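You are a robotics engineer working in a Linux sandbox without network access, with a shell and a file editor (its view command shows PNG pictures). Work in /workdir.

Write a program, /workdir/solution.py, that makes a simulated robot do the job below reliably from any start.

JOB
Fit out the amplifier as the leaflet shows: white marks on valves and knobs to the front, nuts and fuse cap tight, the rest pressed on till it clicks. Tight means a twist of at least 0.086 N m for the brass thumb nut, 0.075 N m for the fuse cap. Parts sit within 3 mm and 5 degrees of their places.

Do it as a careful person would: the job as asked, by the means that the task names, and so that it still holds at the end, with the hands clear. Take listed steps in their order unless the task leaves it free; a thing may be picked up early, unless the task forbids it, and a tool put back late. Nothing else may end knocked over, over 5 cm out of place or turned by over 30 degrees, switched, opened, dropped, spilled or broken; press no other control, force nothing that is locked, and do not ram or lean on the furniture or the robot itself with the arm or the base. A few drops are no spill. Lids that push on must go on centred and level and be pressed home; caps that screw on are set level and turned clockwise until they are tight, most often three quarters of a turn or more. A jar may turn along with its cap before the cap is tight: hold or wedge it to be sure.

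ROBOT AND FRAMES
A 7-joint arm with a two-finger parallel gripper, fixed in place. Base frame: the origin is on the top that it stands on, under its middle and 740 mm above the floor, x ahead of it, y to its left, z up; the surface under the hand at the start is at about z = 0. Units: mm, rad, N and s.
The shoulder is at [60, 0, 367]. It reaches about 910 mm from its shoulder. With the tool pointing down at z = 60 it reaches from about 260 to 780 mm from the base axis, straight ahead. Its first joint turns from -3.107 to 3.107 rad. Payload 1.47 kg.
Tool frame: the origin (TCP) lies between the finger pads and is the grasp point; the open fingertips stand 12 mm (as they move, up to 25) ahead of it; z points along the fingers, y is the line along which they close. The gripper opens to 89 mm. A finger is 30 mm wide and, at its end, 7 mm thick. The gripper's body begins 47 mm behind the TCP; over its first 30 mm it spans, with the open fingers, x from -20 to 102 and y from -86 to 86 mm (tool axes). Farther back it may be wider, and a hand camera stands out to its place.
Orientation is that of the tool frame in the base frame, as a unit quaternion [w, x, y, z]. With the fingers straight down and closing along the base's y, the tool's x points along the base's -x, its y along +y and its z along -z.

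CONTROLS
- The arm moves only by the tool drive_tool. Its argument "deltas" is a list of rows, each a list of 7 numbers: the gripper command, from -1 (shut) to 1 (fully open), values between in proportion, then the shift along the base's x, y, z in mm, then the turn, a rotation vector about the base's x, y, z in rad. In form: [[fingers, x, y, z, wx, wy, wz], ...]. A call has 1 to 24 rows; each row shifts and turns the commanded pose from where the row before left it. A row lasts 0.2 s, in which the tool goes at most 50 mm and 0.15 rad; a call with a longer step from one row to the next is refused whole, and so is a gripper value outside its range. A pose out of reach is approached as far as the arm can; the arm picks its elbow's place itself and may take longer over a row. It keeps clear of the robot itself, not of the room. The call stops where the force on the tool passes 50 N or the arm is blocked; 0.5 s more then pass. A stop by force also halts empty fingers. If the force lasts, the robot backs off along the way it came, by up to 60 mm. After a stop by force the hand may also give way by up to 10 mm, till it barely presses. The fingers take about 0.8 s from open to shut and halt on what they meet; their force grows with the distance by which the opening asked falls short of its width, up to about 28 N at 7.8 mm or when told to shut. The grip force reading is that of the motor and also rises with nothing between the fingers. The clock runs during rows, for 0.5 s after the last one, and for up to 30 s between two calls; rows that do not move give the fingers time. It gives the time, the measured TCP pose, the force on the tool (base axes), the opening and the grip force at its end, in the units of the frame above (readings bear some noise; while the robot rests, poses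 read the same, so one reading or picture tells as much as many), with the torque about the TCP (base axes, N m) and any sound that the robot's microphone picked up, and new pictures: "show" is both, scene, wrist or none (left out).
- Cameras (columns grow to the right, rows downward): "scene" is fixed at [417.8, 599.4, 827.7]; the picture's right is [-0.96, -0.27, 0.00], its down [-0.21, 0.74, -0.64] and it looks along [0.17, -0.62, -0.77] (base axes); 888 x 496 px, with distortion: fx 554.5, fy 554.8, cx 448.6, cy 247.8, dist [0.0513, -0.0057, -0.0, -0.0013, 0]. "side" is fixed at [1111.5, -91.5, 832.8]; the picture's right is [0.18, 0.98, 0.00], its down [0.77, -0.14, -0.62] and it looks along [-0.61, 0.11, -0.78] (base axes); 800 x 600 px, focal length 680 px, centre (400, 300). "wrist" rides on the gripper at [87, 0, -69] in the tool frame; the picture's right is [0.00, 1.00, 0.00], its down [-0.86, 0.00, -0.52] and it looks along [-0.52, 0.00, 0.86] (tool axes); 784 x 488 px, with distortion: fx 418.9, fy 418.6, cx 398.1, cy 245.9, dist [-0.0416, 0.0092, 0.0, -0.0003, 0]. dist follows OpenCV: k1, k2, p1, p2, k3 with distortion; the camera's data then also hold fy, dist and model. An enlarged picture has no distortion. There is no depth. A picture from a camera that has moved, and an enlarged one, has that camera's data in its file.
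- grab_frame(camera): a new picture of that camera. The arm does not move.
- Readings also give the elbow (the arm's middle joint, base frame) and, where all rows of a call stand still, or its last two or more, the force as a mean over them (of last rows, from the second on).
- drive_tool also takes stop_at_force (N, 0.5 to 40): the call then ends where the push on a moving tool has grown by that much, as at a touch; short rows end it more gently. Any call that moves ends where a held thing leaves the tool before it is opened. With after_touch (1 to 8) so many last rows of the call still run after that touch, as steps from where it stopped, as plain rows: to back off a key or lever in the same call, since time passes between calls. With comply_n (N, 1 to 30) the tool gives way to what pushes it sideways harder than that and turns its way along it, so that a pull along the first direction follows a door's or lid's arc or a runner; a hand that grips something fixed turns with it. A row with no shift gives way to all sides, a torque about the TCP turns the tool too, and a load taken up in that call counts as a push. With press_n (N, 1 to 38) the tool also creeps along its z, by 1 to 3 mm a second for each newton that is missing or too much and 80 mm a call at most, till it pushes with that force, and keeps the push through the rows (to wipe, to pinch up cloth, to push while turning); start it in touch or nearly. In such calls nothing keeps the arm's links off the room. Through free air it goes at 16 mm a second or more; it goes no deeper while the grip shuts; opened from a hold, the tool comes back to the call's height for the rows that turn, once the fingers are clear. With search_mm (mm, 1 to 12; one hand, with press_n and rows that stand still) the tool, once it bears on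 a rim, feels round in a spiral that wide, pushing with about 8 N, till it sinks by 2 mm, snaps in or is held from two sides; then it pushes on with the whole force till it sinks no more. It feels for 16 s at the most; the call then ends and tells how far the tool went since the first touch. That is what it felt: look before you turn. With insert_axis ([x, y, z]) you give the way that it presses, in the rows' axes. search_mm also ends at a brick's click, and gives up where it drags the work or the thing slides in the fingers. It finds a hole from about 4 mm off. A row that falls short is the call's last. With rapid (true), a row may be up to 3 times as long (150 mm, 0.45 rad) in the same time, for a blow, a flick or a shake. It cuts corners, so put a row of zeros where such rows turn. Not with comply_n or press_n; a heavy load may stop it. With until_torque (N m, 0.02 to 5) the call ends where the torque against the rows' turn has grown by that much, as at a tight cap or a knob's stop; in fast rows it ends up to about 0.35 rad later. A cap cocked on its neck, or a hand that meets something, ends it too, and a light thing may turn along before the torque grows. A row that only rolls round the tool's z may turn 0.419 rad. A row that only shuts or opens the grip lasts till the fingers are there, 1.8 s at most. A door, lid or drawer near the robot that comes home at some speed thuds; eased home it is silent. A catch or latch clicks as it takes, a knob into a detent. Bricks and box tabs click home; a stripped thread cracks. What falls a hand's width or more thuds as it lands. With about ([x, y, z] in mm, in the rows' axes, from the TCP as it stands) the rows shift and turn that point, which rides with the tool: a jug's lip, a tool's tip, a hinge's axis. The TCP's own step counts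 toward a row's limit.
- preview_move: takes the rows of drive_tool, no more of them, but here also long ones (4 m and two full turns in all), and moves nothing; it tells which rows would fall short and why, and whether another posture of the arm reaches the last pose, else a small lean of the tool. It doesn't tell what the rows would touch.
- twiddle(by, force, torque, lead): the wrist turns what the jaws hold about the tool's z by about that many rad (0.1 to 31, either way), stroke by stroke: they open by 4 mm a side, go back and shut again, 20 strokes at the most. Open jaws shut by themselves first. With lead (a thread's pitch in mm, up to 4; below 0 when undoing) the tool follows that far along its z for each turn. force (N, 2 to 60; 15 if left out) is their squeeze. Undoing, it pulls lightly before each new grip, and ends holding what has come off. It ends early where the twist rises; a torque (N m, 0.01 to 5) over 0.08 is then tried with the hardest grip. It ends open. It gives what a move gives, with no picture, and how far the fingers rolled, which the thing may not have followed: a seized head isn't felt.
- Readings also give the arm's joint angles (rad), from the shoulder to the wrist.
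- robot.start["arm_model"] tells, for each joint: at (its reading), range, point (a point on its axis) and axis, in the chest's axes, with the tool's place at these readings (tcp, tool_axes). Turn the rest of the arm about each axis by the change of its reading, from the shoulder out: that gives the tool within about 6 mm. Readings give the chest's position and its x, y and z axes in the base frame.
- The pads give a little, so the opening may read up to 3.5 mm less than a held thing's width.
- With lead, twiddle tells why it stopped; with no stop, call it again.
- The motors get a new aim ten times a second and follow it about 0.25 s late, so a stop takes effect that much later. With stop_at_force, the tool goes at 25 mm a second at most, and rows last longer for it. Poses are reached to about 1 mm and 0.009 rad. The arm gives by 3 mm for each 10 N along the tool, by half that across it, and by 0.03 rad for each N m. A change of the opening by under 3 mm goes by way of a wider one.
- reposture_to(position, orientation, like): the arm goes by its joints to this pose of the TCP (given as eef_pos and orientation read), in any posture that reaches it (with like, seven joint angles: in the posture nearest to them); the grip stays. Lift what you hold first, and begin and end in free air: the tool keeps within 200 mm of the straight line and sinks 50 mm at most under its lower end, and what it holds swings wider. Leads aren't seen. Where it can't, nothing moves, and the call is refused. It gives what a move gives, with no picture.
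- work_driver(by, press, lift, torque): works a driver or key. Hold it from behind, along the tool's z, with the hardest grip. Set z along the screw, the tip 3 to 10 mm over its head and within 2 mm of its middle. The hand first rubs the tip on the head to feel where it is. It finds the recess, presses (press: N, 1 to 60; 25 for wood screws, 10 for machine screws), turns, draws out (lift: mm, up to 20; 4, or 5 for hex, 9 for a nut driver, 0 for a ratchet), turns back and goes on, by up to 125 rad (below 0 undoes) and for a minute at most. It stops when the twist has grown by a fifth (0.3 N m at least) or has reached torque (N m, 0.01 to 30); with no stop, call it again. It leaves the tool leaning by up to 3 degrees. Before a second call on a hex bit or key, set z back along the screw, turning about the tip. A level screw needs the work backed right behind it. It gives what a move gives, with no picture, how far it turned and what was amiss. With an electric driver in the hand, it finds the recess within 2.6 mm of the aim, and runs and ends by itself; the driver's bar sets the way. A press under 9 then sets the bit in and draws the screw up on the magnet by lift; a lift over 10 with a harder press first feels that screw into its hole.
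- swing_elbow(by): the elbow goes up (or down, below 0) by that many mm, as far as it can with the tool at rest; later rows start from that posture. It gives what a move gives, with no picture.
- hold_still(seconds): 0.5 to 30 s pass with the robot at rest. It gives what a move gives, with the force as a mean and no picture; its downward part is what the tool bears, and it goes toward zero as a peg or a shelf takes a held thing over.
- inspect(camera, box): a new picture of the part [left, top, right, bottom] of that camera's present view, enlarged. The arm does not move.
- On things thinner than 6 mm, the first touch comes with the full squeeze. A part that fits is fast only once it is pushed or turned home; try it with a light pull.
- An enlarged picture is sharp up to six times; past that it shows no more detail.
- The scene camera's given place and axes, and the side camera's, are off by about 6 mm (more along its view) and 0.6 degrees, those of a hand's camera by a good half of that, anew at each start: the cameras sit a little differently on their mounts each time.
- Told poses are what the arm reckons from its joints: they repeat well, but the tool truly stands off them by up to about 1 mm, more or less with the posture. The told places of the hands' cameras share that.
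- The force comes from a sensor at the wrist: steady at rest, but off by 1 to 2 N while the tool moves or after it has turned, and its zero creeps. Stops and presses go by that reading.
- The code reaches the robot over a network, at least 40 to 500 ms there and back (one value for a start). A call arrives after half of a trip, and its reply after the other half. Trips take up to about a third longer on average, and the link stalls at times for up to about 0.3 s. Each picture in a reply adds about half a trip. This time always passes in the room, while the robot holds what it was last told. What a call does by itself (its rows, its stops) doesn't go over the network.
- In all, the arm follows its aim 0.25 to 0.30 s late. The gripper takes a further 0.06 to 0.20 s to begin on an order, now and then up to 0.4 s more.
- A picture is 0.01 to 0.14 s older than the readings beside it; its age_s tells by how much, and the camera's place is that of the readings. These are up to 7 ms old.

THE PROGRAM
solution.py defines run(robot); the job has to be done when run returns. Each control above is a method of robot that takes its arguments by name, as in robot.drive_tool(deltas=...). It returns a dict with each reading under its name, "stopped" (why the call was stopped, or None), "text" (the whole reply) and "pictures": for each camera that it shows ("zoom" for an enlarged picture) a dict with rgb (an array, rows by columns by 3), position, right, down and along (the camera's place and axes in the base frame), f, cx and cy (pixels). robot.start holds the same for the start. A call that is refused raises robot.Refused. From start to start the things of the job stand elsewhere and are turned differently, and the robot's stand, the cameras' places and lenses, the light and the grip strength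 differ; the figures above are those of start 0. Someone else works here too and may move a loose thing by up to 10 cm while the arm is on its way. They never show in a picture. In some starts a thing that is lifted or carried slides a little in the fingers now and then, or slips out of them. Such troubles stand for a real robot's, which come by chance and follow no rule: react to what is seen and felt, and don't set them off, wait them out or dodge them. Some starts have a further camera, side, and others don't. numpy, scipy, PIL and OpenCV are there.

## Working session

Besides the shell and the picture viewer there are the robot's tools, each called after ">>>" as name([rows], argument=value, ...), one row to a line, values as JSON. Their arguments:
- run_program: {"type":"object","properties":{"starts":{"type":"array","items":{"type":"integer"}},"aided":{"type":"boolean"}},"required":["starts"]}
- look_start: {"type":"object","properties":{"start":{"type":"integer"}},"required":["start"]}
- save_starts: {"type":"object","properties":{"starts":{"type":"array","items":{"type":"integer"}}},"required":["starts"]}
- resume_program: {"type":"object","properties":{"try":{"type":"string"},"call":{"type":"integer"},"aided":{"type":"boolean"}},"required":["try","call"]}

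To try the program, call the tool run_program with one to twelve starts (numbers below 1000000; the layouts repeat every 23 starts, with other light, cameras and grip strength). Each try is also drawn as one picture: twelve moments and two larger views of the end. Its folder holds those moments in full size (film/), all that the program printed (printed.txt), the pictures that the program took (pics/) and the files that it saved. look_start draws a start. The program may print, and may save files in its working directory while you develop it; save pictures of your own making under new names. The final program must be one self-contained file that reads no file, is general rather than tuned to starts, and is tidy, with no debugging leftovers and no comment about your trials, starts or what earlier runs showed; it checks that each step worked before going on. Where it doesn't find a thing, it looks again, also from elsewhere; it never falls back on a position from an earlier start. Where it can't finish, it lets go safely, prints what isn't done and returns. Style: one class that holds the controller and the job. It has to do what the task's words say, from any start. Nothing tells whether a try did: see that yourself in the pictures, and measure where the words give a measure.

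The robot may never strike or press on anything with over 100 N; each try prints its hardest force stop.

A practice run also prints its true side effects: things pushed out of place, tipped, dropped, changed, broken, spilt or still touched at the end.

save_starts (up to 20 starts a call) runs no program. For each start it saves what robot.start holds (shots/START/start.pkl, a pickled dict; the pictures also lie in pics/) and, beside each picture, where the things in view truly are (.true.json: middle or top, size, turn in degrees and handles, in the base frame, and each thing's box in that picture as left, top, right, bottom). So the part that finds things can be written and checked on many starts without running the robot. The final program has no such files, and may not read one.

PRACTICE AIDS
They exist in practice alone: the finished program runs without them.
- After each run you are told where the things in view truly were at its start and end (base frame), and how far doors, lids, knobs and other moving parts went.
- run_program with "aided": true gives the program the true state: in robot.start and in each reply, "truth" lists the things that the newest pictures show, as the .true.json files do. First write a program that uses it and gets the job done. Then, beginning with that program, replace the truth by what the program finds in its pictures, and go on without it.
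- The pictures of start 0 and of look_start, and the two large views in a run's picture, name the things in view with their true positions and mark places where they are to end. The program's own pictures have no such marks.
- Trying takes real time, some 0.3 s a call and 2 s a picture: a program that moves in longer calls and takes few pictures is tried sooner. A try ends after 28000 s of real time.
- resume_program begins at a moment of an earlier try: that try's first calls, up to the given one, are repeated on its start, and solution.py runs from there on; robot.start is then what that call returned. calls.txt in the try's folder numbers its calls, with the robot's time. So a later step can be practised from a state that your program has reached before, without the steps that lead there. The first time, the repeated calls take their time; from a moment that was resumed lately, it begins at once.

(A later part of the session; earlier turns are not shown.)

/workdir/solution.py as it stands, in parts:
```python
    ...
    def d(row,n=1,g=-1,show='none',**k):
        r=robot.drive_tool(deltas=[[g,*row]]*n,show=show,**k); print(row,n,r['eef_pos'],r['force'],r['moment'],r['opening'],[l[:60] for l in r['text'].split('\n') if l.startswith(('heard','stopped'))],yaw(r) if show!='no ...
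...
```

```bash
cd /workdir && sed -n 830,1260p main.py
```

```text
        room = self.clearance(pose, opening, obstacles)
        return (1000 * (room < 3) + 4 * max(0, 12 - room) + 0.1 * max(0, 30 - room)
                + 0.3 * max(0, 25 - min(spare_reach(*pose), spare_reach(*raised))))

    @staticmethod
    def grasp_pose(kind, origin, yaw, lean, width):
        """The tool's pose with the part's axis between the pads."""
        turn = downward(yaw, lean)
        across = np.clip(-20 * np.sin(lean), -9, 9)
        height = max(kind.tips, 3.2 + (16 - abs(across)) * abs(np.sin(lean)))
        return origin + height * UP - turn.apply([across, 0, fingertip(width)]), turn

    @staticmethod
    def in_hand(pose, origin, turn):
        """A part's offset and tilt in the frame of the tool at this pose."""
        return pose[1].inv().apply(origin - pose[0]), pose[1].inv() * turn

    @staticmethod
    def bringing(offset, tilt, origin, turn):
        """The tool's pose that brings a part, held like this, to origin and turn."""
        facing = turn * tilt.inv()
        return origin - facing.apply(offset), facing

    def best_seating(self, kind, offset, tilt, width, seat, obstacles):
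        """The cost of the best way to set a part, held like this, on its seat, and its turn there."""
        options = []
        liked = self.stroke_range(kind, seat)[1] if kind.thread else self.front()
        for angle in np.arange(0, 6.28, 7 if kind.mark else np.pi if kind is COVER else np.pi / 18):
            turn = self.frame * spin(angle)
            pose = self.bringing(offset, tilt, seat, turn)
            cost = (100 if kind.thread else 1) * abs(wrap(heading(pose[1]) - liked))
            options.append((cost + self.hindrance(pose, width + 8, obstacles), turn))
        return min(options, key=lambda option: option[0])

    def best_grasp(self, part, seat):
        """The way to take the part that suits both where it stands and its seat."""
        kind, obstacles = part.kind, self.obstacles(without=part)
        facing = part.turn.as_rotvec()[2] - np.pi / 2
        if kind is COVER:
            sides = [(facing + i * np.pi / 2, 54 if i % 2 else 70, 5 * (i % 2)) for i in range(4)]
        elif kind.mark:
            span = 0.9 if kind.cup else np.pi
            sides = [(facing + turn, kind.width, 8 * abs(turn))
                     for turn in np.arange(-span, span + 0.01, 0.15)]
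        else:
            sides = [(self.front() + turn, kind.width, abs(turn))
                     for turn in np.radians(np.arange(-180, 180, 10))]
        ways = []
        for (yaw, width, cost), lean in product(sides, LEANS):
            pose = self.grasp_pose(kind, part.origin, yaw, lean, width)
            opening = min(FULL_OPENING, max(width, 2 * kind.radius) + 12)
            cost += (300 if kind.thread else 90) * abs(lean) + self.hindrance(pose, opening, obstacles)
            ways.append(Record(pose=pose, yaw=yaw, lean=lean, width=width, opening=opening, cost=cost))
        ways.sort(key=lambda way: way.cost)
        best, seatings = None, {}
        for way in ways:
            if way.cost > 1000 or best and way.cost > best.cost:
                break
            key = way.lean, way.yaw if kind.mark or kind is COVER else None
            if key not in seatings:
                hold = self.in_hand(way.pose, part.origin, part.turn)
                seatings[key] = self.best_seating(kind, *hold, way.width, seat, obstacles)[0]
            way.cost += seatings[key]
            if way.cost < (best.cost if best else 1000):
                best = way
        if not best:
            raise RuntimeError(f"there is no room to take the {kind.name}")
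        return best

    # Taking

    def approach(self, part, seat):
        """Brings the open fingers over a loose part; returns the grasp, or None if it has gone."""
        for _ in range(6):
            way = self.best_grasp(part, seat)
            planned = part.turn
            self.opening = way.opening
            self.travel(way.pose[0] + (part.kind.height + 15 - part.kind.tips) * UP, way.pose[1])
            if not self.sight(part):
                return None
            turned = (part.turn * planned.inv()).as_rotvec()[2]
            if not part.kind.mark or part.mark_seen and abs(turned) < 0.2:
                way.pose = self.grasp_pose(part.kind, part.origin, way.yaw + turned, way.lean, way.width)
                return way
            if not part.mark_seen:
                part.turn = spin(2.0) * part.turn
        raise RuntimeError(f"the mark on the {part.kind.name} was not found")

    def take(self, kind, seat):
        """Picks up the loose part of this kind that stands nearest to the seat."""
        parts = [part for part in self.loose if part.kind is kind]
        if not parts:
            raise RuntimeError(f"no {kind.name} was found")
        part = min(parts, key=lambda part: np.linalg.norm(part.origin - seat))
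        way = self.approach(part, seat)
        if not way:
            raise RuntimeError(f"the {kind.name} is no longer where it was")
        self.move(np.r_[way.pose[0][:2], self.aim[0][2]], way.pose[1])
        if not self.move(*way.pose, 5, stop_at_force=4):
            raise RuntimeError(f"the fingers met something on the way down to the {kind.name}")
        if not self.sight(part):
            raise RuntimeError(f"the {kind.name} is no longer where it was")
        self.align(*self.grasp_pose(kind, part.origin, heading(way.pose[1]), way.lean, way.width))
        self.grip(0)
        if abs(self.reading["opening"] - way.width + 1) > 3:
            raise RuntimeError(f"the fingers did not close on the {kind.name}")
        part.width = self.reading["opening"]
        part.offset, part.tilt = self.in_hand(self.pose(), part.origin, part.turn)
        part.offset[1] = 0
        self.loose = [other for other in self.loose if other is not part]
        self.cups += [(part.origin, kind.cup)] if kind.cup else []
        self.held = part
        self.rise(25, 5)
        if self.measure_hold():
            raise RuntimeError(f"the {kind.name} slid in the fingers")

    def measure_hold(self):
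        """Finds from a picture how the held part sits in the fingers; True if it has slid."""
        part, kind = self.held, self.held.kind
        point, facing = pose = self.pose()
        origin, turn = point + facing.apply(part.offset), facing * part.tilt
        closing = facing.apply([0, 1, 0])
        axes = np.array([np.cross(closing, UP), closing, UP])
        view = self.look_at(kind, origin - 5 * UP, turn, 14)
        digested, twist = digest(view, origin), 0.005 * (kind is COVER)
        shifts = np.array(list(product(range(-2, 3), [0], range(-26, 9)))) @ axes
        pads = point + facing.apply([0, 0, fingertip(part.width) - 8])
        starts = []
        for angle in np.arange(-0.24, 0.25, 0.06):
            swing = Rot.from_rotvec(angle * closing)
            start = pads + swing.apply(origin - pads), swing * turn
            scores = edge_match(kind, digested, *start, shifts)
            starts.append((scores.max() - 0.2 * abs(angle), start[0] + shifts[scores.argmax()], start[1]))
        far = max((fit_pose(kind, [view], *start[1:], [0.7, 0.4, 3, 0.004, 0.03, twist], axes)
                   for start in sorted(starts, key=lambda start: -start[0])[:3]), key=lambda fit: fit[2])
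        near = fit_pose(kind, [view], origin, turn, [1, 0.4, 0.3, 0.004, 0.02, twist], axes)
        slid = far[2] > near[2] + 0.15 and np.linalg.norm(far[0] - origin) > 2.5
        origin, turn, share = far if slid else near
        if kind.mark:
            angle, plain = find_mark(kind, view, origin, turn)
            turn = turn * spin(angle * (plain > PLAIN_MARK))
        part.offset, part.tilt = self.in_hand(pose, origin, turn)
        self.debug = near[2], far[2], *(axes @ (far[0] - near[0]))
        return slid

    # Fitting

    def foot(self):
        """Where the held part's origin is now."""
        point, facing = self.pose()
        return point + facing.apply(self.held.offset)

    def hover(self, seat, turn):
        """Carries the held part to just over a seat."""
        part = self.held
        beside, above = self.gaps(seat + turn.apply(hull_points(part.kind)[:17]), self.obstacles())
        over = seat + (5 - above[beside < 1].min()) * UP
        if np.linalg.norm((self.foot() - seat)[:2]) > 8:
            self.travel(*self.bringing(part.offset, part.tilt, over + 18 * UP, turn))
            self.measure_hold()
            self.move(*self.bringing(part.offset, part.tilt, over, turn), 5, stop_at_force=4)
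            self.measure_hold()

    def gap(self, seat):
        return self.foot()[2] - seat[2]

    def lower(self, seat, turn, force):
        """Lowers the held part onto its seat until it meets this force."""
        pose = self.bringing(self.held.offset, self.held.tilt, seat - (3 + 0.3 * force) * UP, turn)
        self.move(*pose, 1.5, stop_at_force=force)

    def insert(self, seat, turn, mouth):
        """Brings the held part's foot into a seat whose mouth is this high."""
        part = self.held
        pose = self.bringing(part.offset, part.tilt, seat + (mouth + 3) * UP, turn)
        if self.gap(seat) > mouth + 8:
            self.align(np.r_[pose[0][:2], self.aim[0][2]], pose[1], part.offset)
            self.move(*pose, 5, stop_at_force=4)
        if mouth + 1 < self.gap(seat) < mouth + 8:
            self.align(*pose, part.offset)
            self.lower(seat, turn, 4)
        if self.gap(seat) > mouth - 1.5 and self.measure_hold():
            self.lower(seat, turn, 4)
        if mouth - 1.5 < self.gap(seat) < mouth + 4:
            self.drive([STILL] * 2, press_n=8, search_mm=4, insert_axis=[0, 0, -1])
            self.aim = self.pose()
        if self.gap(seat) > mouth - 1.5:
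            raise RuntimeError(f"the {part.kind.name} does not go into its seat")

    def press_home(self, seat, heard):
        """Pushes the held part down until it clicks or, if it has no catch, rests on its seat."""
        kind = self.held.kind
        for force in (8, 16, 24, 30, None):
            if any("snap" in sound for sound in self.sounds[heard:]):
                return
            if kind in (COVER, FUSE) and self.gap(seat) < 1.5:
                return
            if not force:
                raise RuntimeError(f"the {kind.name} does not go home")
            depth = max(self.gap(seat), 0) + 3 + 0.3 * force
            self.move(self.aim[0] - depth * UP, stride=1.5, stop_at_force=force)

    def set_mark(self, seat, turn):
        """Pulls the held part off its catch and turns it, for as long as its mark is off the front."""
        part = self.held
        for _ in range(4):
            self.measure_hold()
            self.debug = np.degrees((self.pose()[1] * part.tilt * turn.inv()).as_rotvec()[2])
            if abs((self.pose()[1] * part.tilt * turn.inv()).as_rotvec()[2]) < MARK_PLAY:
                return
            self.rise(5, 1)
            self.measure_hold()
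            self.align(*self.bringing(part.offset, part.tilt, self.foot(), turn), part.offset)
            self.press_home(seat, len(self.sounds))
        raise RuntimeError(f"the mark on the {part.kind.name} does not come to the front")

    def release(self):
        """Lets go without pushing the part sideways."""
        part, self.held = self.held, None
        if np.linalg.norm(self.reading["force"][:2]) > 2.5:
            self.drive([STILL] * 2, comply_n=1)
            self.aim = self.pose()
        self.grip(min(FULL_OPENING, part.width + 8))

    def stroke_range(self, kind, seat):
        """The widest span of yaws through which the hand can turn a part on its seat."""
        obstacles, spans = self.obstacles(), [[]]
        for yaw in bearing(seat) + np.arange(-2.6, 2.61, 0.05):
            pose = self.grasp_pose(kind, seat, yaw, 0, kind.width)
            if self.clearance(pose, kind.width + 6, obstacles) > 4:
                spans[-1].append(yaw)
            else:
                spans.append([])
        span = max(spans, key=len)
        if len(span) < 8:
            raise RuntimeError(f"there is no room to turn the {kind.name}")
        return span[0], span[-1]

    def yaw(self):
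        point, turn = self.pose()
        return bearing(point) + wrist_angle(point, turn)

    def roll(self, angle, step=0.4, **options):
        """Turns the upright tool about its own axis; False if that was stopped."""
        count = int(np.ceil(abs(angle) / step + 1e-9))
        free = self.drive([[0, 0, 0, 0, 0, angle / count]] * count, **options)
        self.aim = self.pose()
        return free

    def tighten(self, thread, width, last):
        """Turns on in small steps with the hardest grip; returns the highest twist.

        The sensor's zero shifts as the wrist turns, so it is read with open fingers at both ends.
        """
        twists = [self.reading["moment"][2]]
        self.grip(0)
        while (len(twists) < 14 and self.yaw() > last
               and np.mean(twists[-2:]) < twists[0] + thread.aim + 0.01):
            self.roll(-0.045)
            twists.append(self.reading["moment"][2])
        self.grip(width + 7)
        twists -= np.linspace(twists[0], self.reading["moment"][2], len(twists))
        return np.convolve(twists, [0.5, 0.5]).max()

    def test_thread(self, thread, width, last):
        """Turns on over a whole rib of the knurl, and further while it bears; True once tight."""
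        twists = []
        while self.yaw() > last + 0.15 and (len(twists) < 2 or max(twists[-2:]) > 0.05):
            twists.append(self.tighten(thread, width, last))
            if twists[-1] >= thread.aim or sum(twist > 1.25 * thread.tight for twist in twists) > 1:
                return True
        return False

    def screw_on(self, seat):
        """Turns the held part down its thread, stroke by stroke, until it is tight."""
        kind, thread, width = self.held.kind, self.held.kind.thread, self.held.width
        last, first = self.stroke_range(kind, seat)
        left, lead = self.gap(seat), thread.pitch / (2 * np.pi)
        if self.pose()[1].apply(UP)[2] < -0.998 and last + 0.1 < self.yaw() < first + 0.3:
            left -= lead * (self.yaw() - last)
            self.roll(last - self.yaw(), 0.25, press_n=3, until_torque=0.2)
        self.held = None
        for stroke in range(int((left + 5) / lead / (first - last))):
            self.grip(width + 7)
            self.roll(first - self.yaw())
            pose = self.grasp_pose(kind, seat + max(0, left) * UP, first, 0, kind.width)
            self.move(*pose)
            self.align(*pose)
            if left < 0.7 and self.test_thread(thread, width, last):
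                return
            self.grip(width - 3)
            if abs(self.reading["opening"] - width) > 2:
                raise RuntimeError(f"the {kind.name} is not on its thread")
            self.roll(last - self.yaw(), until_torque=0.2, **({} if stroke else {"press_n": 3}))
            left -= lead * (first - self.yaw())
        raise RuntimeError(f"the {kind.name} does not get tight")

    def check_seat(self, kind, seat, turn):
        """Looks whether the part sits at its place."""
        self.rise(kind.height + 12 - kind.tips, 8)
        view = self.look_at(kind, seat, turn)
        digests = [digest(view, seat)]
        shifts = np.outer(np.arange(-3, 16), UP)
        scores = edge_match(kind, digests[0], seat, turn, shifts)
        origin, turn, share = fit_pose(kind, [view], seat + shifts[scores.argmax()], turn,
                                       [0.3, 0.3, 2, 0, 0, 0])
        angle = find_mark(kind, view, origin, turn)[0] if kind.mark else 0.0
        return origin - seat, angle, share, scores.max()

    def fit(self, kind, seat):
        if not self.held:
            self.take(kind, seat)
        part, heard = self.held, len(self.sounds)
        cost, turn = self.best_seating(kind, part.offset, part.tilt, part.width, seat, self.obstacles())
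        if cost > 1000:
            raise RuntimeError(f"there is no room to set the {kind.name} down")
        self.hover(seat, turn)
        self.insert(seat, turn, kind.entry - kind.rest)
        if kind.thread:
            self.screw_on(seat)
        else:
            self.press_home(seat, heard)
            if kind.mark:
                self.set_mark(seat, turn)
            self.release()
        self.fitted.append(Record(kind=kind, origin=seat, turn=self.frame))
        self.check_seat(kind, seat, turn)

    def put_back(self):
        """Sets the held part down where it was taken from."""
        part, cup = self.held, self.held.kind.cup
        if np.linalg.norm((self.foot() - part.origin)[:2]) > 8:
            self.move(self.aim[0] + 25 * UP, stride=5, stop_at_force=20)
            self.measure_hold()
        self.hover(part.origin, part.turn)
        if cup:
            self.insert(part.origin, part.turn, cup.top)
        self.lower(part.origin, part.turn, 3)
        self.release()
        self.loose.append(part)

    def recover(self):
        """Frees the hand and looks again."""
        if self.held:
            self.put_back()
            return
        self.grip(min(FULL_OPENING, max(self.opening, self.reading["opening"] + 8)))
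        self.rise(60, 10)
        self.survey((self.side_of(self.aim[0]),))

    def run(self):
        steps = [(kind, [x, y, kind.rest]) for kind in LEAFLET for x, y in kind.seats]
        try:
            self.read_mount()
            self.find_chassis()
            self.calibrate()
            self.survey((1, -1))
            for kind, place in steps:
                for attempts_left in (3, 2, 1, 0):
                    try:
                        self.fit(kind, self.on_chassis(place))
                        break
                    except RuntimeError as trouble:
                        print(trouble)
                        self.recover()
                        if not attempts_left:
                            raise
            self.travel(self.on_chassis([0, -60, 220]), downward(self.front()))
        except (RuntimeError, self.robot.Refused) as trouble:
            print(f"Stopped: {trouble}.")
            print("Not done:", ", ".join(kind.name for kind, _ in steps[len(self.fitted):]))


def run(robot):
    Fitter(robot).run()
```

```bash
cd /workdir && cat rig.py && cat src/wrapper.py && cat pl.py && cat brief.sh && cat lib.py && cat data.py && ls
```

```text
from main import *
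import pickle,time,os
np.set_printoptions(precision=2,suppress=True,linewidth=200)
NAMES={'transformer cover':COVER,'long fuse':FUSE,'brass thumb nut':NUT,'blue can capacitor':CAPACITOR,'small valve':SMALL_VALVE,'large valve':LARGE_VALVE,'valve guard':GUARD,'fuse cap':FUSE_CAP,'red lamp lens':LENS,'large volume knob':LARGE_KNOB,'small input knob':SMALL_KNOB}
SHORT=dict(zip([k.name for k in LEAFLET],'cov nut cap sv lv gu fu fc le lk sk'.split()))
def true_part(t):
    k=NAMES[t['name']]
    return Record(kind=k,origin=np.array([*t['centre'][:2],12.]),turn=spin(wrap(np.radians(t['yaw']))))
def things(r):
    T=r.get('truth') or []
    return T['things'] if isinstance(T,dict) else T
class Spy:
    def __init__(s,robot): s.robot=robot; s.start=robot.start; s.Refused=robot.Refused; s.n=0; s.last=robot.start; s.log=open('trace.txt','w'); s.where=''; s.wall=-999
    def __getattr__(s,name):
        def call(**kw):
            s.n+=1; r=s.last=getattr(s.robot,name)(**kw)
            if name not in('inspect','grab_frame'):
                d=np.array(kw.get('deltas',[[0]*7])); o={k:v for k,v in kw.items() if k not in('deltas','show')}
                extra=[l for l in r['text'].split('\n') if l.startswith(('heard','stopped','out of','felt','the '))]
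                print(s.n,s.where,'t',r['time'],'n',len(d),'g %.2f'%d[0,0],d[:,1:].sum(0),o,'p',r['eef_pos'],'F',r['force'],'M',r['moment'],'op',r['opening'],r['grasp_force'],'el',r.get('elbow'),name,'q7',r['joint angles'][6],extra,file=s.log,flush=True)
                e=r['elbow']; s.wall=max(s.wall,-(e[0]+e[1])*.7071)
                if r['stopped'] and 'changed by as much' not in r['text'] and 'torque' not in r['text']: print('      ##',r['text'].replace('\n',' | ')[-400:])
                for l in extra:
                    if l.startswith(('heard','out of','the ')) or l.startswith('stopped') and 'changed by as much' not in l and 'torque' not in l: print('      #',s.n,'t',r['time'],l[:200])
            return r
        return call
class Rig(Fitter):
    def __init__(s,robot):
        super().__init__(Spy(robot)); s.count_=0; s.kind='x'; s.stack=[]; s.seen=[]
        for name in 'find_chassis calibrate scan sight take measure_hold hover insert lower press_home release screw_on tighten check_seat approach align travel set_mark'.split(): s.wrap(name)
    def wrap(s,name):
        fn=getattr(s,name)
        def call(*a,**k):
            s.stack.append(name); s.robot.where='/'.join(s.stack)
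            try: r=fn(*a,**k)
            finally: s.stack.pop(); s.robot.where='/'.join(s.stack)
            h=getattr(s,'after_'+name,None)
            if h: h(r,*a)
            return r
        setattr(s,name,call)
    def t(s): return '[%d t%.0f]'%(s.robot.n,s.reading['time'])
    def fit(s,kind,seat):
        s.kind=SHORT[kind.name]; print(s.t(),'==',kind.name,s.loc(seat)); return super().fit(kind,seat)
    def survey(s,sides):
        super().survey(sides); print(s.t(),'survey',sides,' '.join('%s(%.0f,%.0f %.2f)'%(SHORT[p.kind.name],*s.loc(p.origin)[:2],p.score) for p in s.loose))
    def after_calibrate(s,r): print(s.t(),'cal',s.camera_error[:3],np.degrees(s.camera_error[3:]),s.origin,'%.2f'%np.degrees(s.front()))
    def adjust(s,S):
        r=super().adjust(S); print('  BA',len(S),'%.2f %.2f'%(r.mean(),r.max())); return r
    def after_approach(s,w,part,seat):
        if w: print('   grasp',s.loc(part.origin),'turn %.1f'%np.degrees((part.turn*s.frame.inv()).as_rotvec()[2]),'yaw %.0f lean %.0f cost %.0f'%(np.degrees(w.yaw),np.degrees(w.lean),w.cost))
    def nearest(s,kind,c):
        T=[t for t in things(s.robot.last) if NAMES.get(t['name']) is kind]
        return min(T,key=lambda t:np.linalg.norm(np.array(t['centre'])-c)) if T else None
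    def after_measure_hold(s,r):
        p=s.held; P,R=s.pose(); turn=R*p.tilt; c=s.foot()+turn.apply(UP)*p.kind.height/2; t=s.nearest(p.kind,c)
        print('   hold',p.offset,'tilt',np.degrees((p.tilt*Rot.from_rotvec([np.pi,0,0])).as_euler('zyx')),'op',s.reading['opening'],'fit',np.array([r,*s.debug]),*(('true-est',R.inv().apply(t['centre']-c),'yaw %.1f'%np.degrees(wrap(np.radians(t['yaw'])-turn.as_euler('ZYX')[0]))) if t else ()))
    def recover(s):
        print('   TROUBLE at',s.loc(s.pose()[0]),s.robot.last['text'].replace('\n',' | ')[:60]); super().recover()
    def after_lower(s,r,*a): print('   lower %.1f'%s.gap(a[0]),'xy',(s.foot()-a[0])[:2],s.reading['force'])
    def after_press_home(s,r,seat,*a): print('   pressed',s.foot()-seat,s.reading['force'])
    def after_set_mark(s,r,*a): print('   mark %.1f'%s.debug)
    def after_tighten(s,r,*a): print(s.t(),'  tighten %.3f'%r)
    def after_check_seat(s,r,kind,seat,turn):
        t=s.nearest(kind,seat+UP*kind.height/2); print(s.t(),'  seat',r,t and (t['centre'],t['yaw']))
    def look(s,points):
        v=super().look(points); r=s.robot.last; s.count_+=1
        pic=dict(r['pictures']['zoom']); pic['rgb']=cv2.imencode('.png',pic['rgb'][:,:,::-1])[1]
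        pic.update(p=s.reading['eef_pos'],q=s.reading['orientation'],opening=s.reading['opening'],joints=s.reading['joint angles'],truth=r.get('truth'),time=r.get('time'),error=s.camera_error,origin=s.origin,frame=s.frame,mount=s.mount,call=s.robot.n,
            held=s.held and (s.held.kind.name,s.held.offset,s.held.tilt))
        pickle.dump(pic,open(f'{s.count_:03d}_{s.kind}_{s.stack[-1] if s.stack else "x"}.pkl','wb'))
        for t in things(r):
            if t['name'] in NAMES:
                k=NAMES[t['name']]; c=np.array(t['centre'])
                known=[p.origin for p in s.loose+s.fitted if p.kind is k]+([s.foot()] if s.held and s.held.kind is k else [])
                if s.loose and known and min(np.linalg.norm((c-o)[:2]) for o in known)>5 and not(s.held and s.held.kind is k) and (t['name'],tuple(c)) not in s.seen:
                    s.seen.append((t['name'],tuple(c))); print('   !! ELSEWHERE',s.t(),s.stack,{q:t[q] for q in t if q not in('box','size')},s.loc(c))
        return v
    def loc(s,p): return s.frame.inv().apply(np.array(p)-s.origin)
def load(n):
    c=pickle.load(open(n,'rb'))
    if c['rgb'].ndim<3: c['rgb']=cv2.imdecode(c['rgb'],1)[:,:,::-1].copy()
    return c
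class Dropper(Rig):
    """practice only: lets go of the part on the way"""
    drop=None
    def drive(s,steps,**o):
        if s.drop is not None and s.held and 'travel' in s.stack and len(steps)>=4 and np.linalg.norm(np.sum(steps,0)[:2])>60:
            k=min(int(s.drop*len(steps)),len(steps),22); s.drop=None; w=min(1,2*(s.held.width+14)/FULL_OPENING-1)
            steps=list(steps)+[STILL]*2
            rows=[[-1. if i<k else w,*map(float,st)] for i,st in enumerate(steps[:k+2])]
            s.note(s.robot.drive_tool(deltas=rows,show='none')); print('   DROP',s.held.kind.name,'at',s.loc(s.foot())); s.aim=s.pose()
            s.note(s.robot.drive_tool(deltas=[[w,0,0,20,0,0,0]]*2,show='none')); s.aim=s.pose()
            s.opening=0; return super().drive([STILL])
        return super().drive(steps,**o)
import sys; sys.path.insert(0,'/workdir')
from rig import *
import traceback
def run(robot):
    out=sys.stdout; sys.stdout=open('log.txt','w',buffering=1)
    t0=time.time(); f=Rig(robot)
    try: f.run()
    except Exception: print(traceback.format_exc()[-900:])
    print('real %.0f wall %.0f fitted %d'%(time.time()-t0,f.robot.wall,len(f.fitted))); sys.stdout=out; print(open('log.txt').read().splitlines()[-1])
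import re
class Patch:
    def __init__(p,fn='/workdir/main.py'): p.fn=fn; p.s=open(fn).read()
    def rep(p,a,b,n=1):
        assert p.s.count(a)==n,(a,p.s.count(a)); p.s=p.s.replace(a,b)
    def find(p,name):
        m=re.search(r'\n(    @staticmethod\n)?    def %s\(.*?(?=\n    (?:def |@|# )|\n\ndef |\Z)'%name,p.s,re.S); assert m,name; return m
    def method(p,name,new):
        m=p.find(name); p.s=p.s[:m.start()]+('\n'+new.strip('\n')+'\n' if new else '')+p.s[m.end():]
    def after(p,name,new):
        m=p.find(name); p.s=p.s[:m.end()]+'\n'+new.strip('\n')+'\n'+p.s[m.end():]
    def func(p,name,new):
        m=re.search(r'\n(@[^\n]*\n)?def %s\(.*?(?=\n\n\n)'%name,p.s,re.S); assert m,name
        p.s=p.s[:m.start()]+('\n'+new.strip('\n') if new else '')+p.s[m.end()+(0 if new else 2):]
    def save(p): open(p.fn,'w').write(p.s)
#!/bin/bash
# unusual lines of the logs
for f in "$@"; do echo "=== $f"; grep -v -E "^   (lower|grasp|pressed)|^   hold.*fit \[ ?0\. |seat \(|  BA|snap|it sank and bears|out of reach|cal \[|tighten 0\.(1[3-9]|[2-9])" $f/log.txt | awk '/ == /{h=$0; next} {if(h){print h; h=""} print}' | cut -c1-${W:-210}; done
from data import *
def pose_of(c): return np.array(c['p']),Rot.from_quat(np.roll(c['q'],-1))
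def open_pic(n):
    c=load(n); f=Fitter(R0); f.camera_error=c['error']; f.origin=c['origin']; f.frame=c['frame']; f.mount=c['mount']; return c,f,f.view_of(c)
def pics(run,pat): return sorted(glob.glob(f'runs/{run}/{pat}.pkl'))
def sheet(names,out='view/a.png',cols=3,w=520):
    ims=[]
    for n in names:
        im=load(n)['rgb'][:,:,::-1].copy(); im=cv2.resize(im,(w,int(w*im.shape[0]/im.shape[1])),interpolation=cv2.INTER_AREA); cv2.putText(im,n[5:-4],(4,16),0,.5,(0,255,255),1,cv2.LINE_AA); ims.append(im)
    mont(ims,out,cols)
from rig import *
from mont import mont
import glob,json
class R0: start=pickle.load(open('shots/0/start.pkl','rb')); Refused=Exception
NOM=dict(cov=[(-200,90,3)],nut=[(-285,95,0),(-340,95,0)],cap=[(200,95,0),(275,95,0)],sv=[(-190,5,35),(190,5,-50)],lv=[(-262,5,-21),(262,5,30)],gu=[(-345,0,0),(345,0,0)],fu=[(-190,-100,0)],fc=[(-255,-100,0)],le=[(-320,-100,0)],lk=[(200,-100,40)],sk=[(275,-100,-25)])
KIND={v:k for k in LEAFLET for n,v in SHORT.items() if n==k.name}
def calibrated(run,pat='*_cal.pkl',fix=True):
    f=Fitter(R0); S=[]
    for n in sorted(glob.glob(f'runs/{run}/{pat}')):
        c=load(n); f.origin=np.array([500.4,-15.2,61.]); f.frame=spin(np.radians(135)); f.mount=c.get('mount'); S+=f.sight_sockets(f.view_of(c))
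    def misses(v):
        return np.r_[np.array([on_plane(f.remount(w,v[:6]),p,v[8]+SOCKET_TOP)-v[6:9]-f.frame.apply([x,0,0]) for w,x,p in S])[:,:2].ravel(),v[:3]*.05,v[3:6]*30]
    r=least_squares(misses,np.r_[np.zeros(6),f.origin],x_scale="jac",loss="soft_l1",f_scale=.2); print("res",np.sort(abs(r.fun))[-4:]); f.camera_error=r.x[:6]; f.origin=r.x[6:]
    return f
def nominal(f,k,i):
    x,y,a=NOM[k][i]; return Record(kind=KIND[k],origin=f.on_chassis([x,y-7,-50]),turn=spin(np.radians(135+a)))
def overlay(v,shape,origin,turn,im=None,col=(0,0,255),r=20):
    im=v.rgb[:,:,::-1].copy() if im is None else im
    for u in project(v,outline(shape,v.position,origin,turn)[0]): cv2.circle(im,(int(u[0]*16),int(u[1]*16)),r,col,-1,cv2.LINE_AA,4)
    return im
def crop(v,im,part,size=480,m=8):
    k=part.kind; rr=k.radius+k.half[0]+m; u=project(v,np.array([part.origin+rr*level(a)+z*UP for a in np.arange(8)*np.pi/4 for z in(0,k.height)]))
    c=(u.min(0)+u.max(0))/2; h=(u.max(0)-u.min(0)).max()/2; s=size/2/h
    return lambda P:(project(v,P)-c)*s+size/2, cv2.warpAffine(im,np.array([[s,0,size/2-s*c[0]],[0,s,size/2-s*c[1]]]),(size,size),flags=cv2.INTER_CUBIC)
def shown(v,part,shape=None,size=480):
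    pr,im=crop(v,v.rgb[:,:,::-1].copy(),part,size)
    for u in pr(outline(shape or part.kind,v.position,part.origin,part.turn)[0]): cv2.circle(im,(int(u[0]*16),int(u[1]*16)),18,(0,255,255),-1,cv2.LINE_AA,4)
    return im
__pycache__
brief.sh
data.py
dev.py
exp.py
lib.py
main.py
mont.py
p1.py
pics
pl.py
rig.py
runs
shots
solution.py
src
start0
t1.py
t10.py
t11.py
t12.py
t13.py
t14.py
t15.py
t16.py
t17.py
t2.py
t20.py
t21.py
t22.py
t23.py
t24.py
t25.py
t26.py
t27.py
t28.py
t29.py
t3.py
t4.py
t5.py
t6.py
t7.py
t8.py
t9.py
tw.py
view
vis.py
wall.py
```

View /workdir/start0/pics/000_side.png

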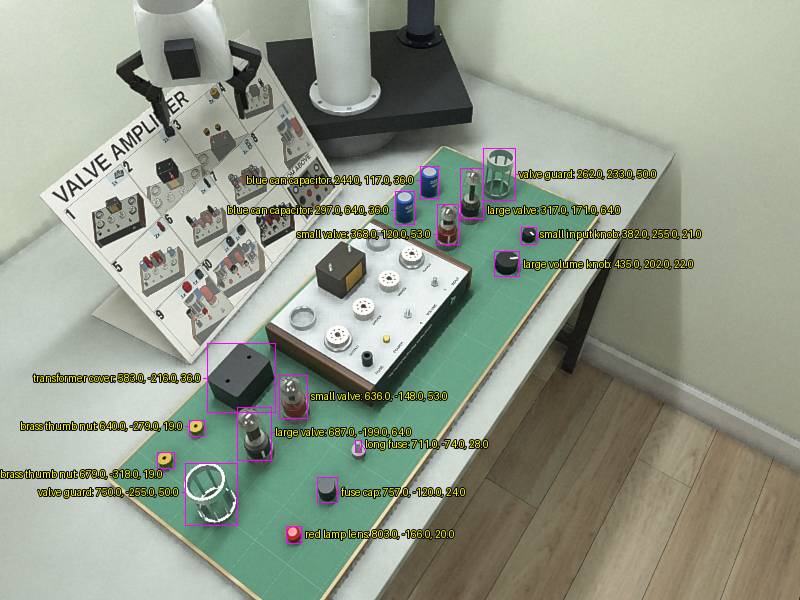

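```bash
cd /workdir && ls runs && grep -v "hold\|BA" runs/021_start20/log.txt | cut -c1-190 | head -120
```

```text
003_start18
004_start13
005_start0
006_start13
007_start0
008_start0
009_start0
010_start0
011_start0
012_start0
013_start0
014_start1
014_start2
014_start3
014_start5
014_start6
014_start8
015_start0
016_start0
016_start2
016_start4
016_start7
017_start0
018_start1
018_start18
018_start2
018_start22
018_start3
018_start4
018_start5
018_start6
019_start10
019_start11
019_start12
019_start14
019_start15
019_start16
019_start17
019_start7
019_start8
019_start9
020_start0
020_start10
020_start6
020_start9
021_start10
021_start11
021_start12
021_start14
021_start16
021_start19
021_start20
021_start21
022_start21
023_start21
[20 t24] cal [ 1.62  0.63 -3.27] [ 0.08 -0.2  -0.2 ] [499.88 -15.72  60.83] 45.02
      # 21 t 25.5 out of reach, approached as far as the arm can: row 1
      # 24 t 30.1 out of reach, approached as far as the arm can: row 1
[34 t54] survey (1, -1) nut(-285,88 0.84) nut(-339,88 0.81) cap(275,88 0.80) cap(200,88 0.80) lk(200,-107 0.80) le(-319,-107 0.78) fc(-255,-107 0.78) gu(-344,-7 0.72) lv(-262,-2 0.71) sv(-19
[34 t54] == transformer cover [ 0. 62.  0.]
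   grasp [-199.6    82.99  -50.  ] turn 3.2 yaw 48 lean 0 cost 20
   lower -0.3 xy [ 0.89 -0.51] [-0.3, 0.2, 0.6]
   pressed [ 0.89 -0.51 -0.3 ] [-0.3, 0.2, 0.6]
[54 t92]   seat (array([ 0.24, -0.33,  0.12]), 0.0, np.float32(0.84409976), np.float32(0.53023857)) ([457.0, -59.0, 86.0], 135.0)
[54 t92] == brass thumb nut [-22.  62.  47.]
   grasp [-284.81   88.19  -50.  ] turn 0.0 yaw 25 lean 0 cost 14
   lower 5.2 xy [-0.27  0.24] [0.1, 0.2, 0.1]
[142 t215]   tighten 0.001
[157 t228]   tighten 0.000
[172 t247]   tighten 0.131
[176 t251]   tighten 0.155
[178 t253]   seat (array([0.11, 0.09, 0.37]), 0.0, np.float32(0.88125247), np.float32(0.5431327)) ([472.0, -75.0, 116.0], -137.0)
[178 t253] == brass thumb nut [22. 62. 47.]
   !! ELSEWHERE [181 t258] ['take', 'approach', 'sight'] {'name': 'brass thumb nut', 'centre': [692.0, -260.0, 19.0], 'yaw': 130.0, 'tilt': 0, 'foot_top_z': [12.0, 26.0]} [-308.57   36.98  -
the brass thumb nut is no longer where it was
   TROUBLE at [-340.44   87.97    4.47] 2.94 times; it has an f, cx and cy of its own
[189 t268] survey (np.float64(-1.0),) nut(-307,38 0.84) cap(275,88 0.80) cap(200,88 0.80) lk(200,-107 0.80) le(-320,-107 0.79) fc(-255,-107 0.77) lv(-262,-2 0.73) gu(-345,-7 0.70) sk(275,-10
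[189 t268] == brass thumb nut [22. 62. 47.]
   grasp [-307.52   37.45  -50.  ] turn 0.0 yaw 45 lean 14 cost 113
   lower 5.4 xy [0.11 0.29] [-0.4, 0.1, 0.2]
[269 t395]   tighten 0.150
[271 t396]   seat (array([0.07, 0.08, 0.42]), 0.0, np.float32(0.90248245), np.float32(0.60605294)) ([441.0, -44.0, 116.0], -153.0)
[271 t396] == capacitor [-90.  62.   0.]
   grasp [199.91  88.05 -50.  ] turn 0.0 yaw 55 lean -7 cost 15
   lower 6.6 xy [-0.33  0.19] [0.2, 0.3, -0.5]
      # 295 t 426.4 heard: snap
   pressed [-0.23  0.09 -0.18] [-0.3, 0.0, 0.5]
[298 t429]   seat (array([0.2 , 0.29, 0.1 ]), 0.0, np.float32(0.809643), np.float32(0.7947041)) ([521.0, -123.0, 86.0], 125.0)
[298 t429] == capacitor [90. 62.  0.]
   grasp [274.68  87.74 -50.  ] turn 0.0 yaw 175 lean 14 cost 29
   lower 7.3 xy [0.2  0.07] [-0.1, 0.1, -0.5]
      # 322 t 461.1 heard: snap
   pressed [-0.    0.37  0.56] [-0.8, 0.0, 0.8]
[325 t464]   seat (array([ 0.34, -0.06,  0.55]), 0.0, np.float32(0.8310304), np.float32(0.8862276)) ([393.0, 4.0, 86.0], 6.0)
[325 t464] == small valve [-31.  -0.   0.]
      # 333 t 476.1 out of reach, approached as far as the arm can: row 1
   grasp [-190.2    -1.71  -50.  ] turn 35.0 yaw 97 lean 0 cost 6
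      # 351 t 497.4 heard: snap
   lower 0.1 xy [-0.81 -0.54] [-0.1, 0.2, -1.6]
   pressed [-0.81 -0.54  0.12] [-0.1, 0.2, -1.6]
[354 t501]   seat (array([ 0.22, -0.12,  0.52]), np.float64(0.006254862622732407), np.float32(0.7949254), np.float32(0.6219039)) ([522.0, -37.0, 103.0], 135.0)
[354 t501] == small valve [31.  0.  0.]
   grasp [189.78  -1.7  -50.  ] turn -49.9 yaw -5 lean 0 cost 14
      # 386 t 541.7 heard: snap
   lower 0.2 xy [-0.18 -0.14] [0.5, 0.3, -1.6]
   pressed [-0.18 -0.14  0.16] [0.5, 0.3, -1.6]
[389 t545]   seat (array([ 0.02, -0.13,  1.01]), np.float64(0.006167330952308817), np.float32(0.7421763), np.float32(0.5874183)) ([479.0, 6.0, 103.0], 135.0)
[389 t545] == large valve [-90.  -0.   0.]
   grasp [-262.02   -1.52  -50.  ] turn -19.9 yaw -27 lean 0 cost 10
      # 414 t 574.4 heard: snap
   lower -0.4 xy [-0.02  0.32] [0.7, 0.9, -1.3]
   pressed [-0.02  0.32 -0.43] [0.7, 0.9, -1.3]
[417 t579]   seat (array([-0.19, -0.35,  0.18]), np.float64(-0.04972845265928987), np.float32(0.81837237), np.float32(0.7058551)) ([564.0, -79.0, 114.0], 134.0)
[417 t579] == large valve [90.  0.  0.]
   grasp [261.36  -1.89 -50.  ] turn 29.2 yaw 127 lean 0 cost 10
      # 441 t 608.1 heard: snap
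   lower -0.0 xy [-0.32 -0.12] [0.6, -0.1, -2.1]
   pressed [-0.32 -0.12 -0.01] [0.6, -0.1, -2.1]
[444 t612]   seat (array([-0.05, -0.26,  0.23]), np.float64(0.03722635887778708), np.float32(0.82932556), np.float32(0.72420824)) ([437.0, 48.0, 114.0], 136.0)
[444 t612] == valve guard [-90.  -0.   0.]
   grasp [-345.22   -6.95  -50.  ] turn 0.0 yaw -15 lean 7 cost 26
      # 463 t 640.2 heard: snap
   lower 0.5 xy [-0.18  0.13] [-0.4, 0.3, -0.4]
   pressed [-0.18  0.13  0.54] [-0.4, 0.3, -0.4]
[466 t643]   seat (array([-0.12, -0.1 ,  0.54]), 0.0, np.float32(0.77254236), np.float32(0.45856014)) ([564.0, -79.0, 100.0], -115.0)
[466 t643] == valve guard [90.  0.  0.]
   grasp [344.41  -6.86 -50.  ] turn 0.0 yaw 45 lean 0 cost 11
      # 487 t 672.8 heard: snap
   lower 0.3 xy [-0.09  0.09] [1.9, 0.5, -2.6]
   pressed [-0.09  0.09  0.33] [1.9, 0.5, -2.6]
[490 t675]   seat (array([-0.12, -0.03,  0.55]), 0.0, np.float32(0.7557017), np.float32(0.50321954)) ([437.0, 48.0, 100.0], -174.0)
[490 t675] == fuse [-96. -54.   0.]
   grasp [-190.13 -106.85  -50.  ] turn 0.0 yaw 45 lean 0 cost 5
   lower 16.9 xy [ 0.5  -0.14] [0.0, 0.2, 0.0]
      # 511 t 716.2 the tool went since the first touch: [0.4, -0.8, -1.7]
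   pressed [ 0.53 -0.25 -1.66] [-4.8, 8.7, 7.9]
[515 t720]   seat (array([-0.  , -0.02, -2.46]), 0.0, np.float32(0.43442154), np.float32(0.24426325)) ([606.0, -45.0, 78.0], 135.0)
[515 t720] == fuse cap [-96. -54.  12.]
   grasp [-255.07 -107.26  -50.  ] turn 0.0 yaw 45 lean 0 cost 34
   lower 3.1 xy [ 0.45 -0.25] [0.5, 0.0, -0.4]
[613 t823]   tighten 0.028
[625 t834]   tighten 0.007
[650 t856]   tighten 0.038
[662 t867]   tighten 0.014
[687 t889]   tighten 0.110
[694 t896]   tighten 0.186
[696 t898]   seat (array([ 0.01, -0.07,  0.25]), 0.0, np.float32(0.8240052), np.float32(0.61296767)) ([607.0, -45.0, 86.0], 155.0)
[696 t898] == lamp lens [-52. -54.   0.]
   grasp [-320.34 -107.27  -50.  ] turn 0.0 yaw 135 lean -14 cost 62
      # 715 t 921.5 heard: snap
   lower 0.1 xy [ 0.24 -0.2 ] [0.8, 0.0, -2.2]
   pressed [ 0.24 -0.2   0.09] [0.8, 0.0, -2.2]
[718 t924]   seat (array([ 0.16, -0.1 ,  0.53]), 0.0, np.float32(0.91139054), np.float32(0.6016177)) ([575.0, -14.0, 70.0], 45.0)
[718 t924] == large knob [ -0. -54.   3.]
   grasp [ 199.47 -106.82  -50.  ] turn 40.1 yaw 86 lean 0 cost 22
   lower 10.0 xy [0.82 0.33] [-0.1, -0.4, 0.3]
      ## 086, 0.485, -0.819] | elbow: [235.0, 18.9, 607.0] | joints allow a turn about the tool's z of: [4.538, -2.967] | the tool went since the first touch: [0.2, -0.3, -0.8] | chest posit
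      # 743 t 950.8 the tool went since the first touch: [0.2, -0.3, -0.8]
      # 743 t 950.8 heard: snap
      # 743 t 950.8 stopped in row 2: it sank and bears again, or is held from two sides; the commanded pose is now the measured one
   pressed [-0.15 -0.49  0.34] [0.0, -0.3, 0.5]
[746 t953]   seat (array([-0.03, -0.17,  0.39]), np.float64(-0.0019486457881522368), np.float32(0.75553125), np.float32(0.5600623)) ([539.0, 23.0, 75.0], 135.0)
[746 t953] == small knob [ 70. -54.   3.]
   grasp [ 274.62 -106.66  -50.  ] turn -24.9 yaw 12 lean -7 cost 19
   lower 9.7 xy [ 0.31 -0.01] [-0.1, -0.3, 0.4]
      ## 03, 0.576, -0.445] | elbow: [215.1, 45.0, 617.1] | joints allow a turn about the tool's z of: [4.189, -3.316] | the tool went since the first touch: [-0.1, -0.2, -0.7] | chest posit
      # 764 t 974.3 the tool went since the first touch: [-0.1, -0.2, -0.7]
      # 764 t 974.3 heard: snap
      # 764 t 974.3 stopped in row 2: it sank and bears again, or is held from two sides; the commanded pose is now the measured one
   pressed [ 0.24 -0.44  0.2 ] [-0.1, 0.0, 0.3]
[767 t977]   seat (array([ 0.15, -0.25,  0.46]), np.float64(-0.005209068733022551), np.float32(0.8474047), np.float32(0.60319144)) ([489.0, 72.0, 74.0], 135.0)
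real 1292 wall 26 fitted 16
```

```bash
cd /workdir && cat > t30.py <<'E'
import glob,re,collections
R=collections.defaultdict(list)
for fn in sorted(glob.glob('runs/0[12][0-9]_start*/log.txt')):
    if int(fn[5:8])<16: continue
    kind=None; ev=[]
    def flush():
        if kind and ev: R[kind].append((fn[5:-8],ev))
    for l in open(fn):
        m=re.search(r'== ([a-z ]+) \[',l)
        if m: flush(); kind=m.group(1); ev=[]; continue
        m=re.match(r'   lower ([-\d.]+)',l)
        if m: ev.append('L'+m.group(1))
        m=re.search(r'# \d+ t [\d.]+ the tool went since the first touch: (.*)',l)
        if m: ev.append('S'+m.group(1).replace(' ',''))
        if 'snap' in l and '##' not in l: ev.append('snap')
        if l.startswith('   pressed'): ev.append('P'+l.split(']')[0].split()[-1])
        if 'TROUBLE' in l: ev.append('TROUBLE')
    flush()
for k,v in R.items():
    print(k,len(v))
    for fn,ev in v:
        L=[float(e[1:]) for e in ev if e[0]=='L']
        lim={'brass thumb nut':6.3,'capacitor':7.6,'fuse cap':3.6}.get(k,2.5)
        if any(e[0] in 'ST' for e in ev) or L and max(L)>lim: print('   ',fn,' '.join(ev))
E
python3 t30.py
```

```text
transformer cover 43
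    018_start22 L40.5
    019_start14 TROUBLE
    019_start14 TROUBLE
    021_start10 L40.9 P0.13
    021_start11 TROUBLE
    021_start11 TROUBLE
    021_start11 TROUBLE
    021_start11 TROUBLE
    021_start12 TROUBLE
    021_start12 TROUBLE
    021_start12 TROUBLE
    021_start12 TROUBLE
    021_start14 TROUBLE
    021_start14 TROUBLE
    021_start14 TROUBLE
    021_start14 TROUBLE
    021_start16 TROUBLE
    021_start16 TROUBLE
    021_start16 TROUBLE
    021_start16 TROUBLE
    021_start19 TROUBLE
    021_start19 TROUBLE
    021_start19 TROUBLE
    021_start19 TROUBLE
brass thumb nut 48
    019_start11 L6.2 TROUBLE
    019_start11 TROUBLE
    019_start11 TROUBLE
    019_start14 TROUBLE
    019_start14 TROUBLE
    019_start14 TROUBLE
    019_start14 TROUBLE
    019_start16 L8.5 S[-0.1,0.1,-2.9]
    019_start7 L8.8 S[-0.4,-0.4,-3.0]
    019_start8 L8.3 S[-0.1,-0.3,-3.4]
    019_start9 L7.8 S[-0.1,-0.2,-0.5]
    021_start20 TROUBLE
capacitor 44
    018_start2 L8.9 S[0.3,-0.6,-3.4] snap P0.01
    019_start10 L8.6 S[0.0,-0.9,-4.2] snap P1.51
    019_start11 L8.1
    019_start12 TROUBLE
    019_start12 TROUBLE
    019_start12 TROUBLE
    019_start12 TROUBLE
    019_start15 TROUBLE
    019_start15 L8.7 S[-0.6,1.0,-1.7] snap P0.11
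    019_start16 TROUBLE
    019_start17 L8.7 S[-0.4,-1.0,-4.7] snap P0.91
    019_start8 TROUBLE
    021_start10 L9.7 S[-1.7,0.1,-9.3] snap P0.2
    021_start21 L8.6 S[0.2,1.2,-5.3] snap P0.77
small valve 37
large valve 26
    021_start10 L12.6 S[-0.3,-0.8,-0.8] snap P0.21
valve guard 26
    019_start10 L4.5 snap P0.26
fuse 13
    019_start17 L16.1 P-0.04
    019_start7 L16.4 P-0.18
    021_start10 L17.8 S[-1.7,0.7,-17.9] P-0.07
    021_start20 L16.9 S[0.4,-0.8,-1.7] P-1.66
fuse cap 14
    017_start0 L3.7
    019_start17 TROUBLE
lamp lens 12
    021_start10 L5.5 S[-0.8,0.1,-4.8] snap P0.26
large knob 12
    019_start10 L9.8 S[-0.5,0.2,-9.3] snap P0.29
    019_start14 L9.7 S[-0.3,0.0,-0.7] snap P0.39
    021_start10 L9.8 S[-0.3,0.0,-0.7] snap P0.47
    021_start20 L10.0 S[0.2,-0.3,-0.8] snap P0.34
    021_start21 L9.9 S[-0.1,0.2,-0.7] snap P0.41
small knob 12
    019_start10 L9.0 snap P-0.01
    019_start12 L9.4 snap P-0.81
    019_start14 L9.5 S[-0.2,-0.1,-0.8] snap P-0.08
    019_start15 L9.8 S[-1.3,-0.6,-9.7] snap P-0.29
    019_start17 L8.6 snap P-0.16
    019_start8 L9.8 S[-0.9,-0.7,-9.3] snap P-1.2
    021_start10 L10.4 S[-1.5,-0.4,-10.7] snap P-0.61
    021_start20 L9.7 S[-0.1,-0.2,-0.7] snap P0.2
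    021_start21 L9.9 S[-0.9,-0.3,-9.3] snap P-1.03
```

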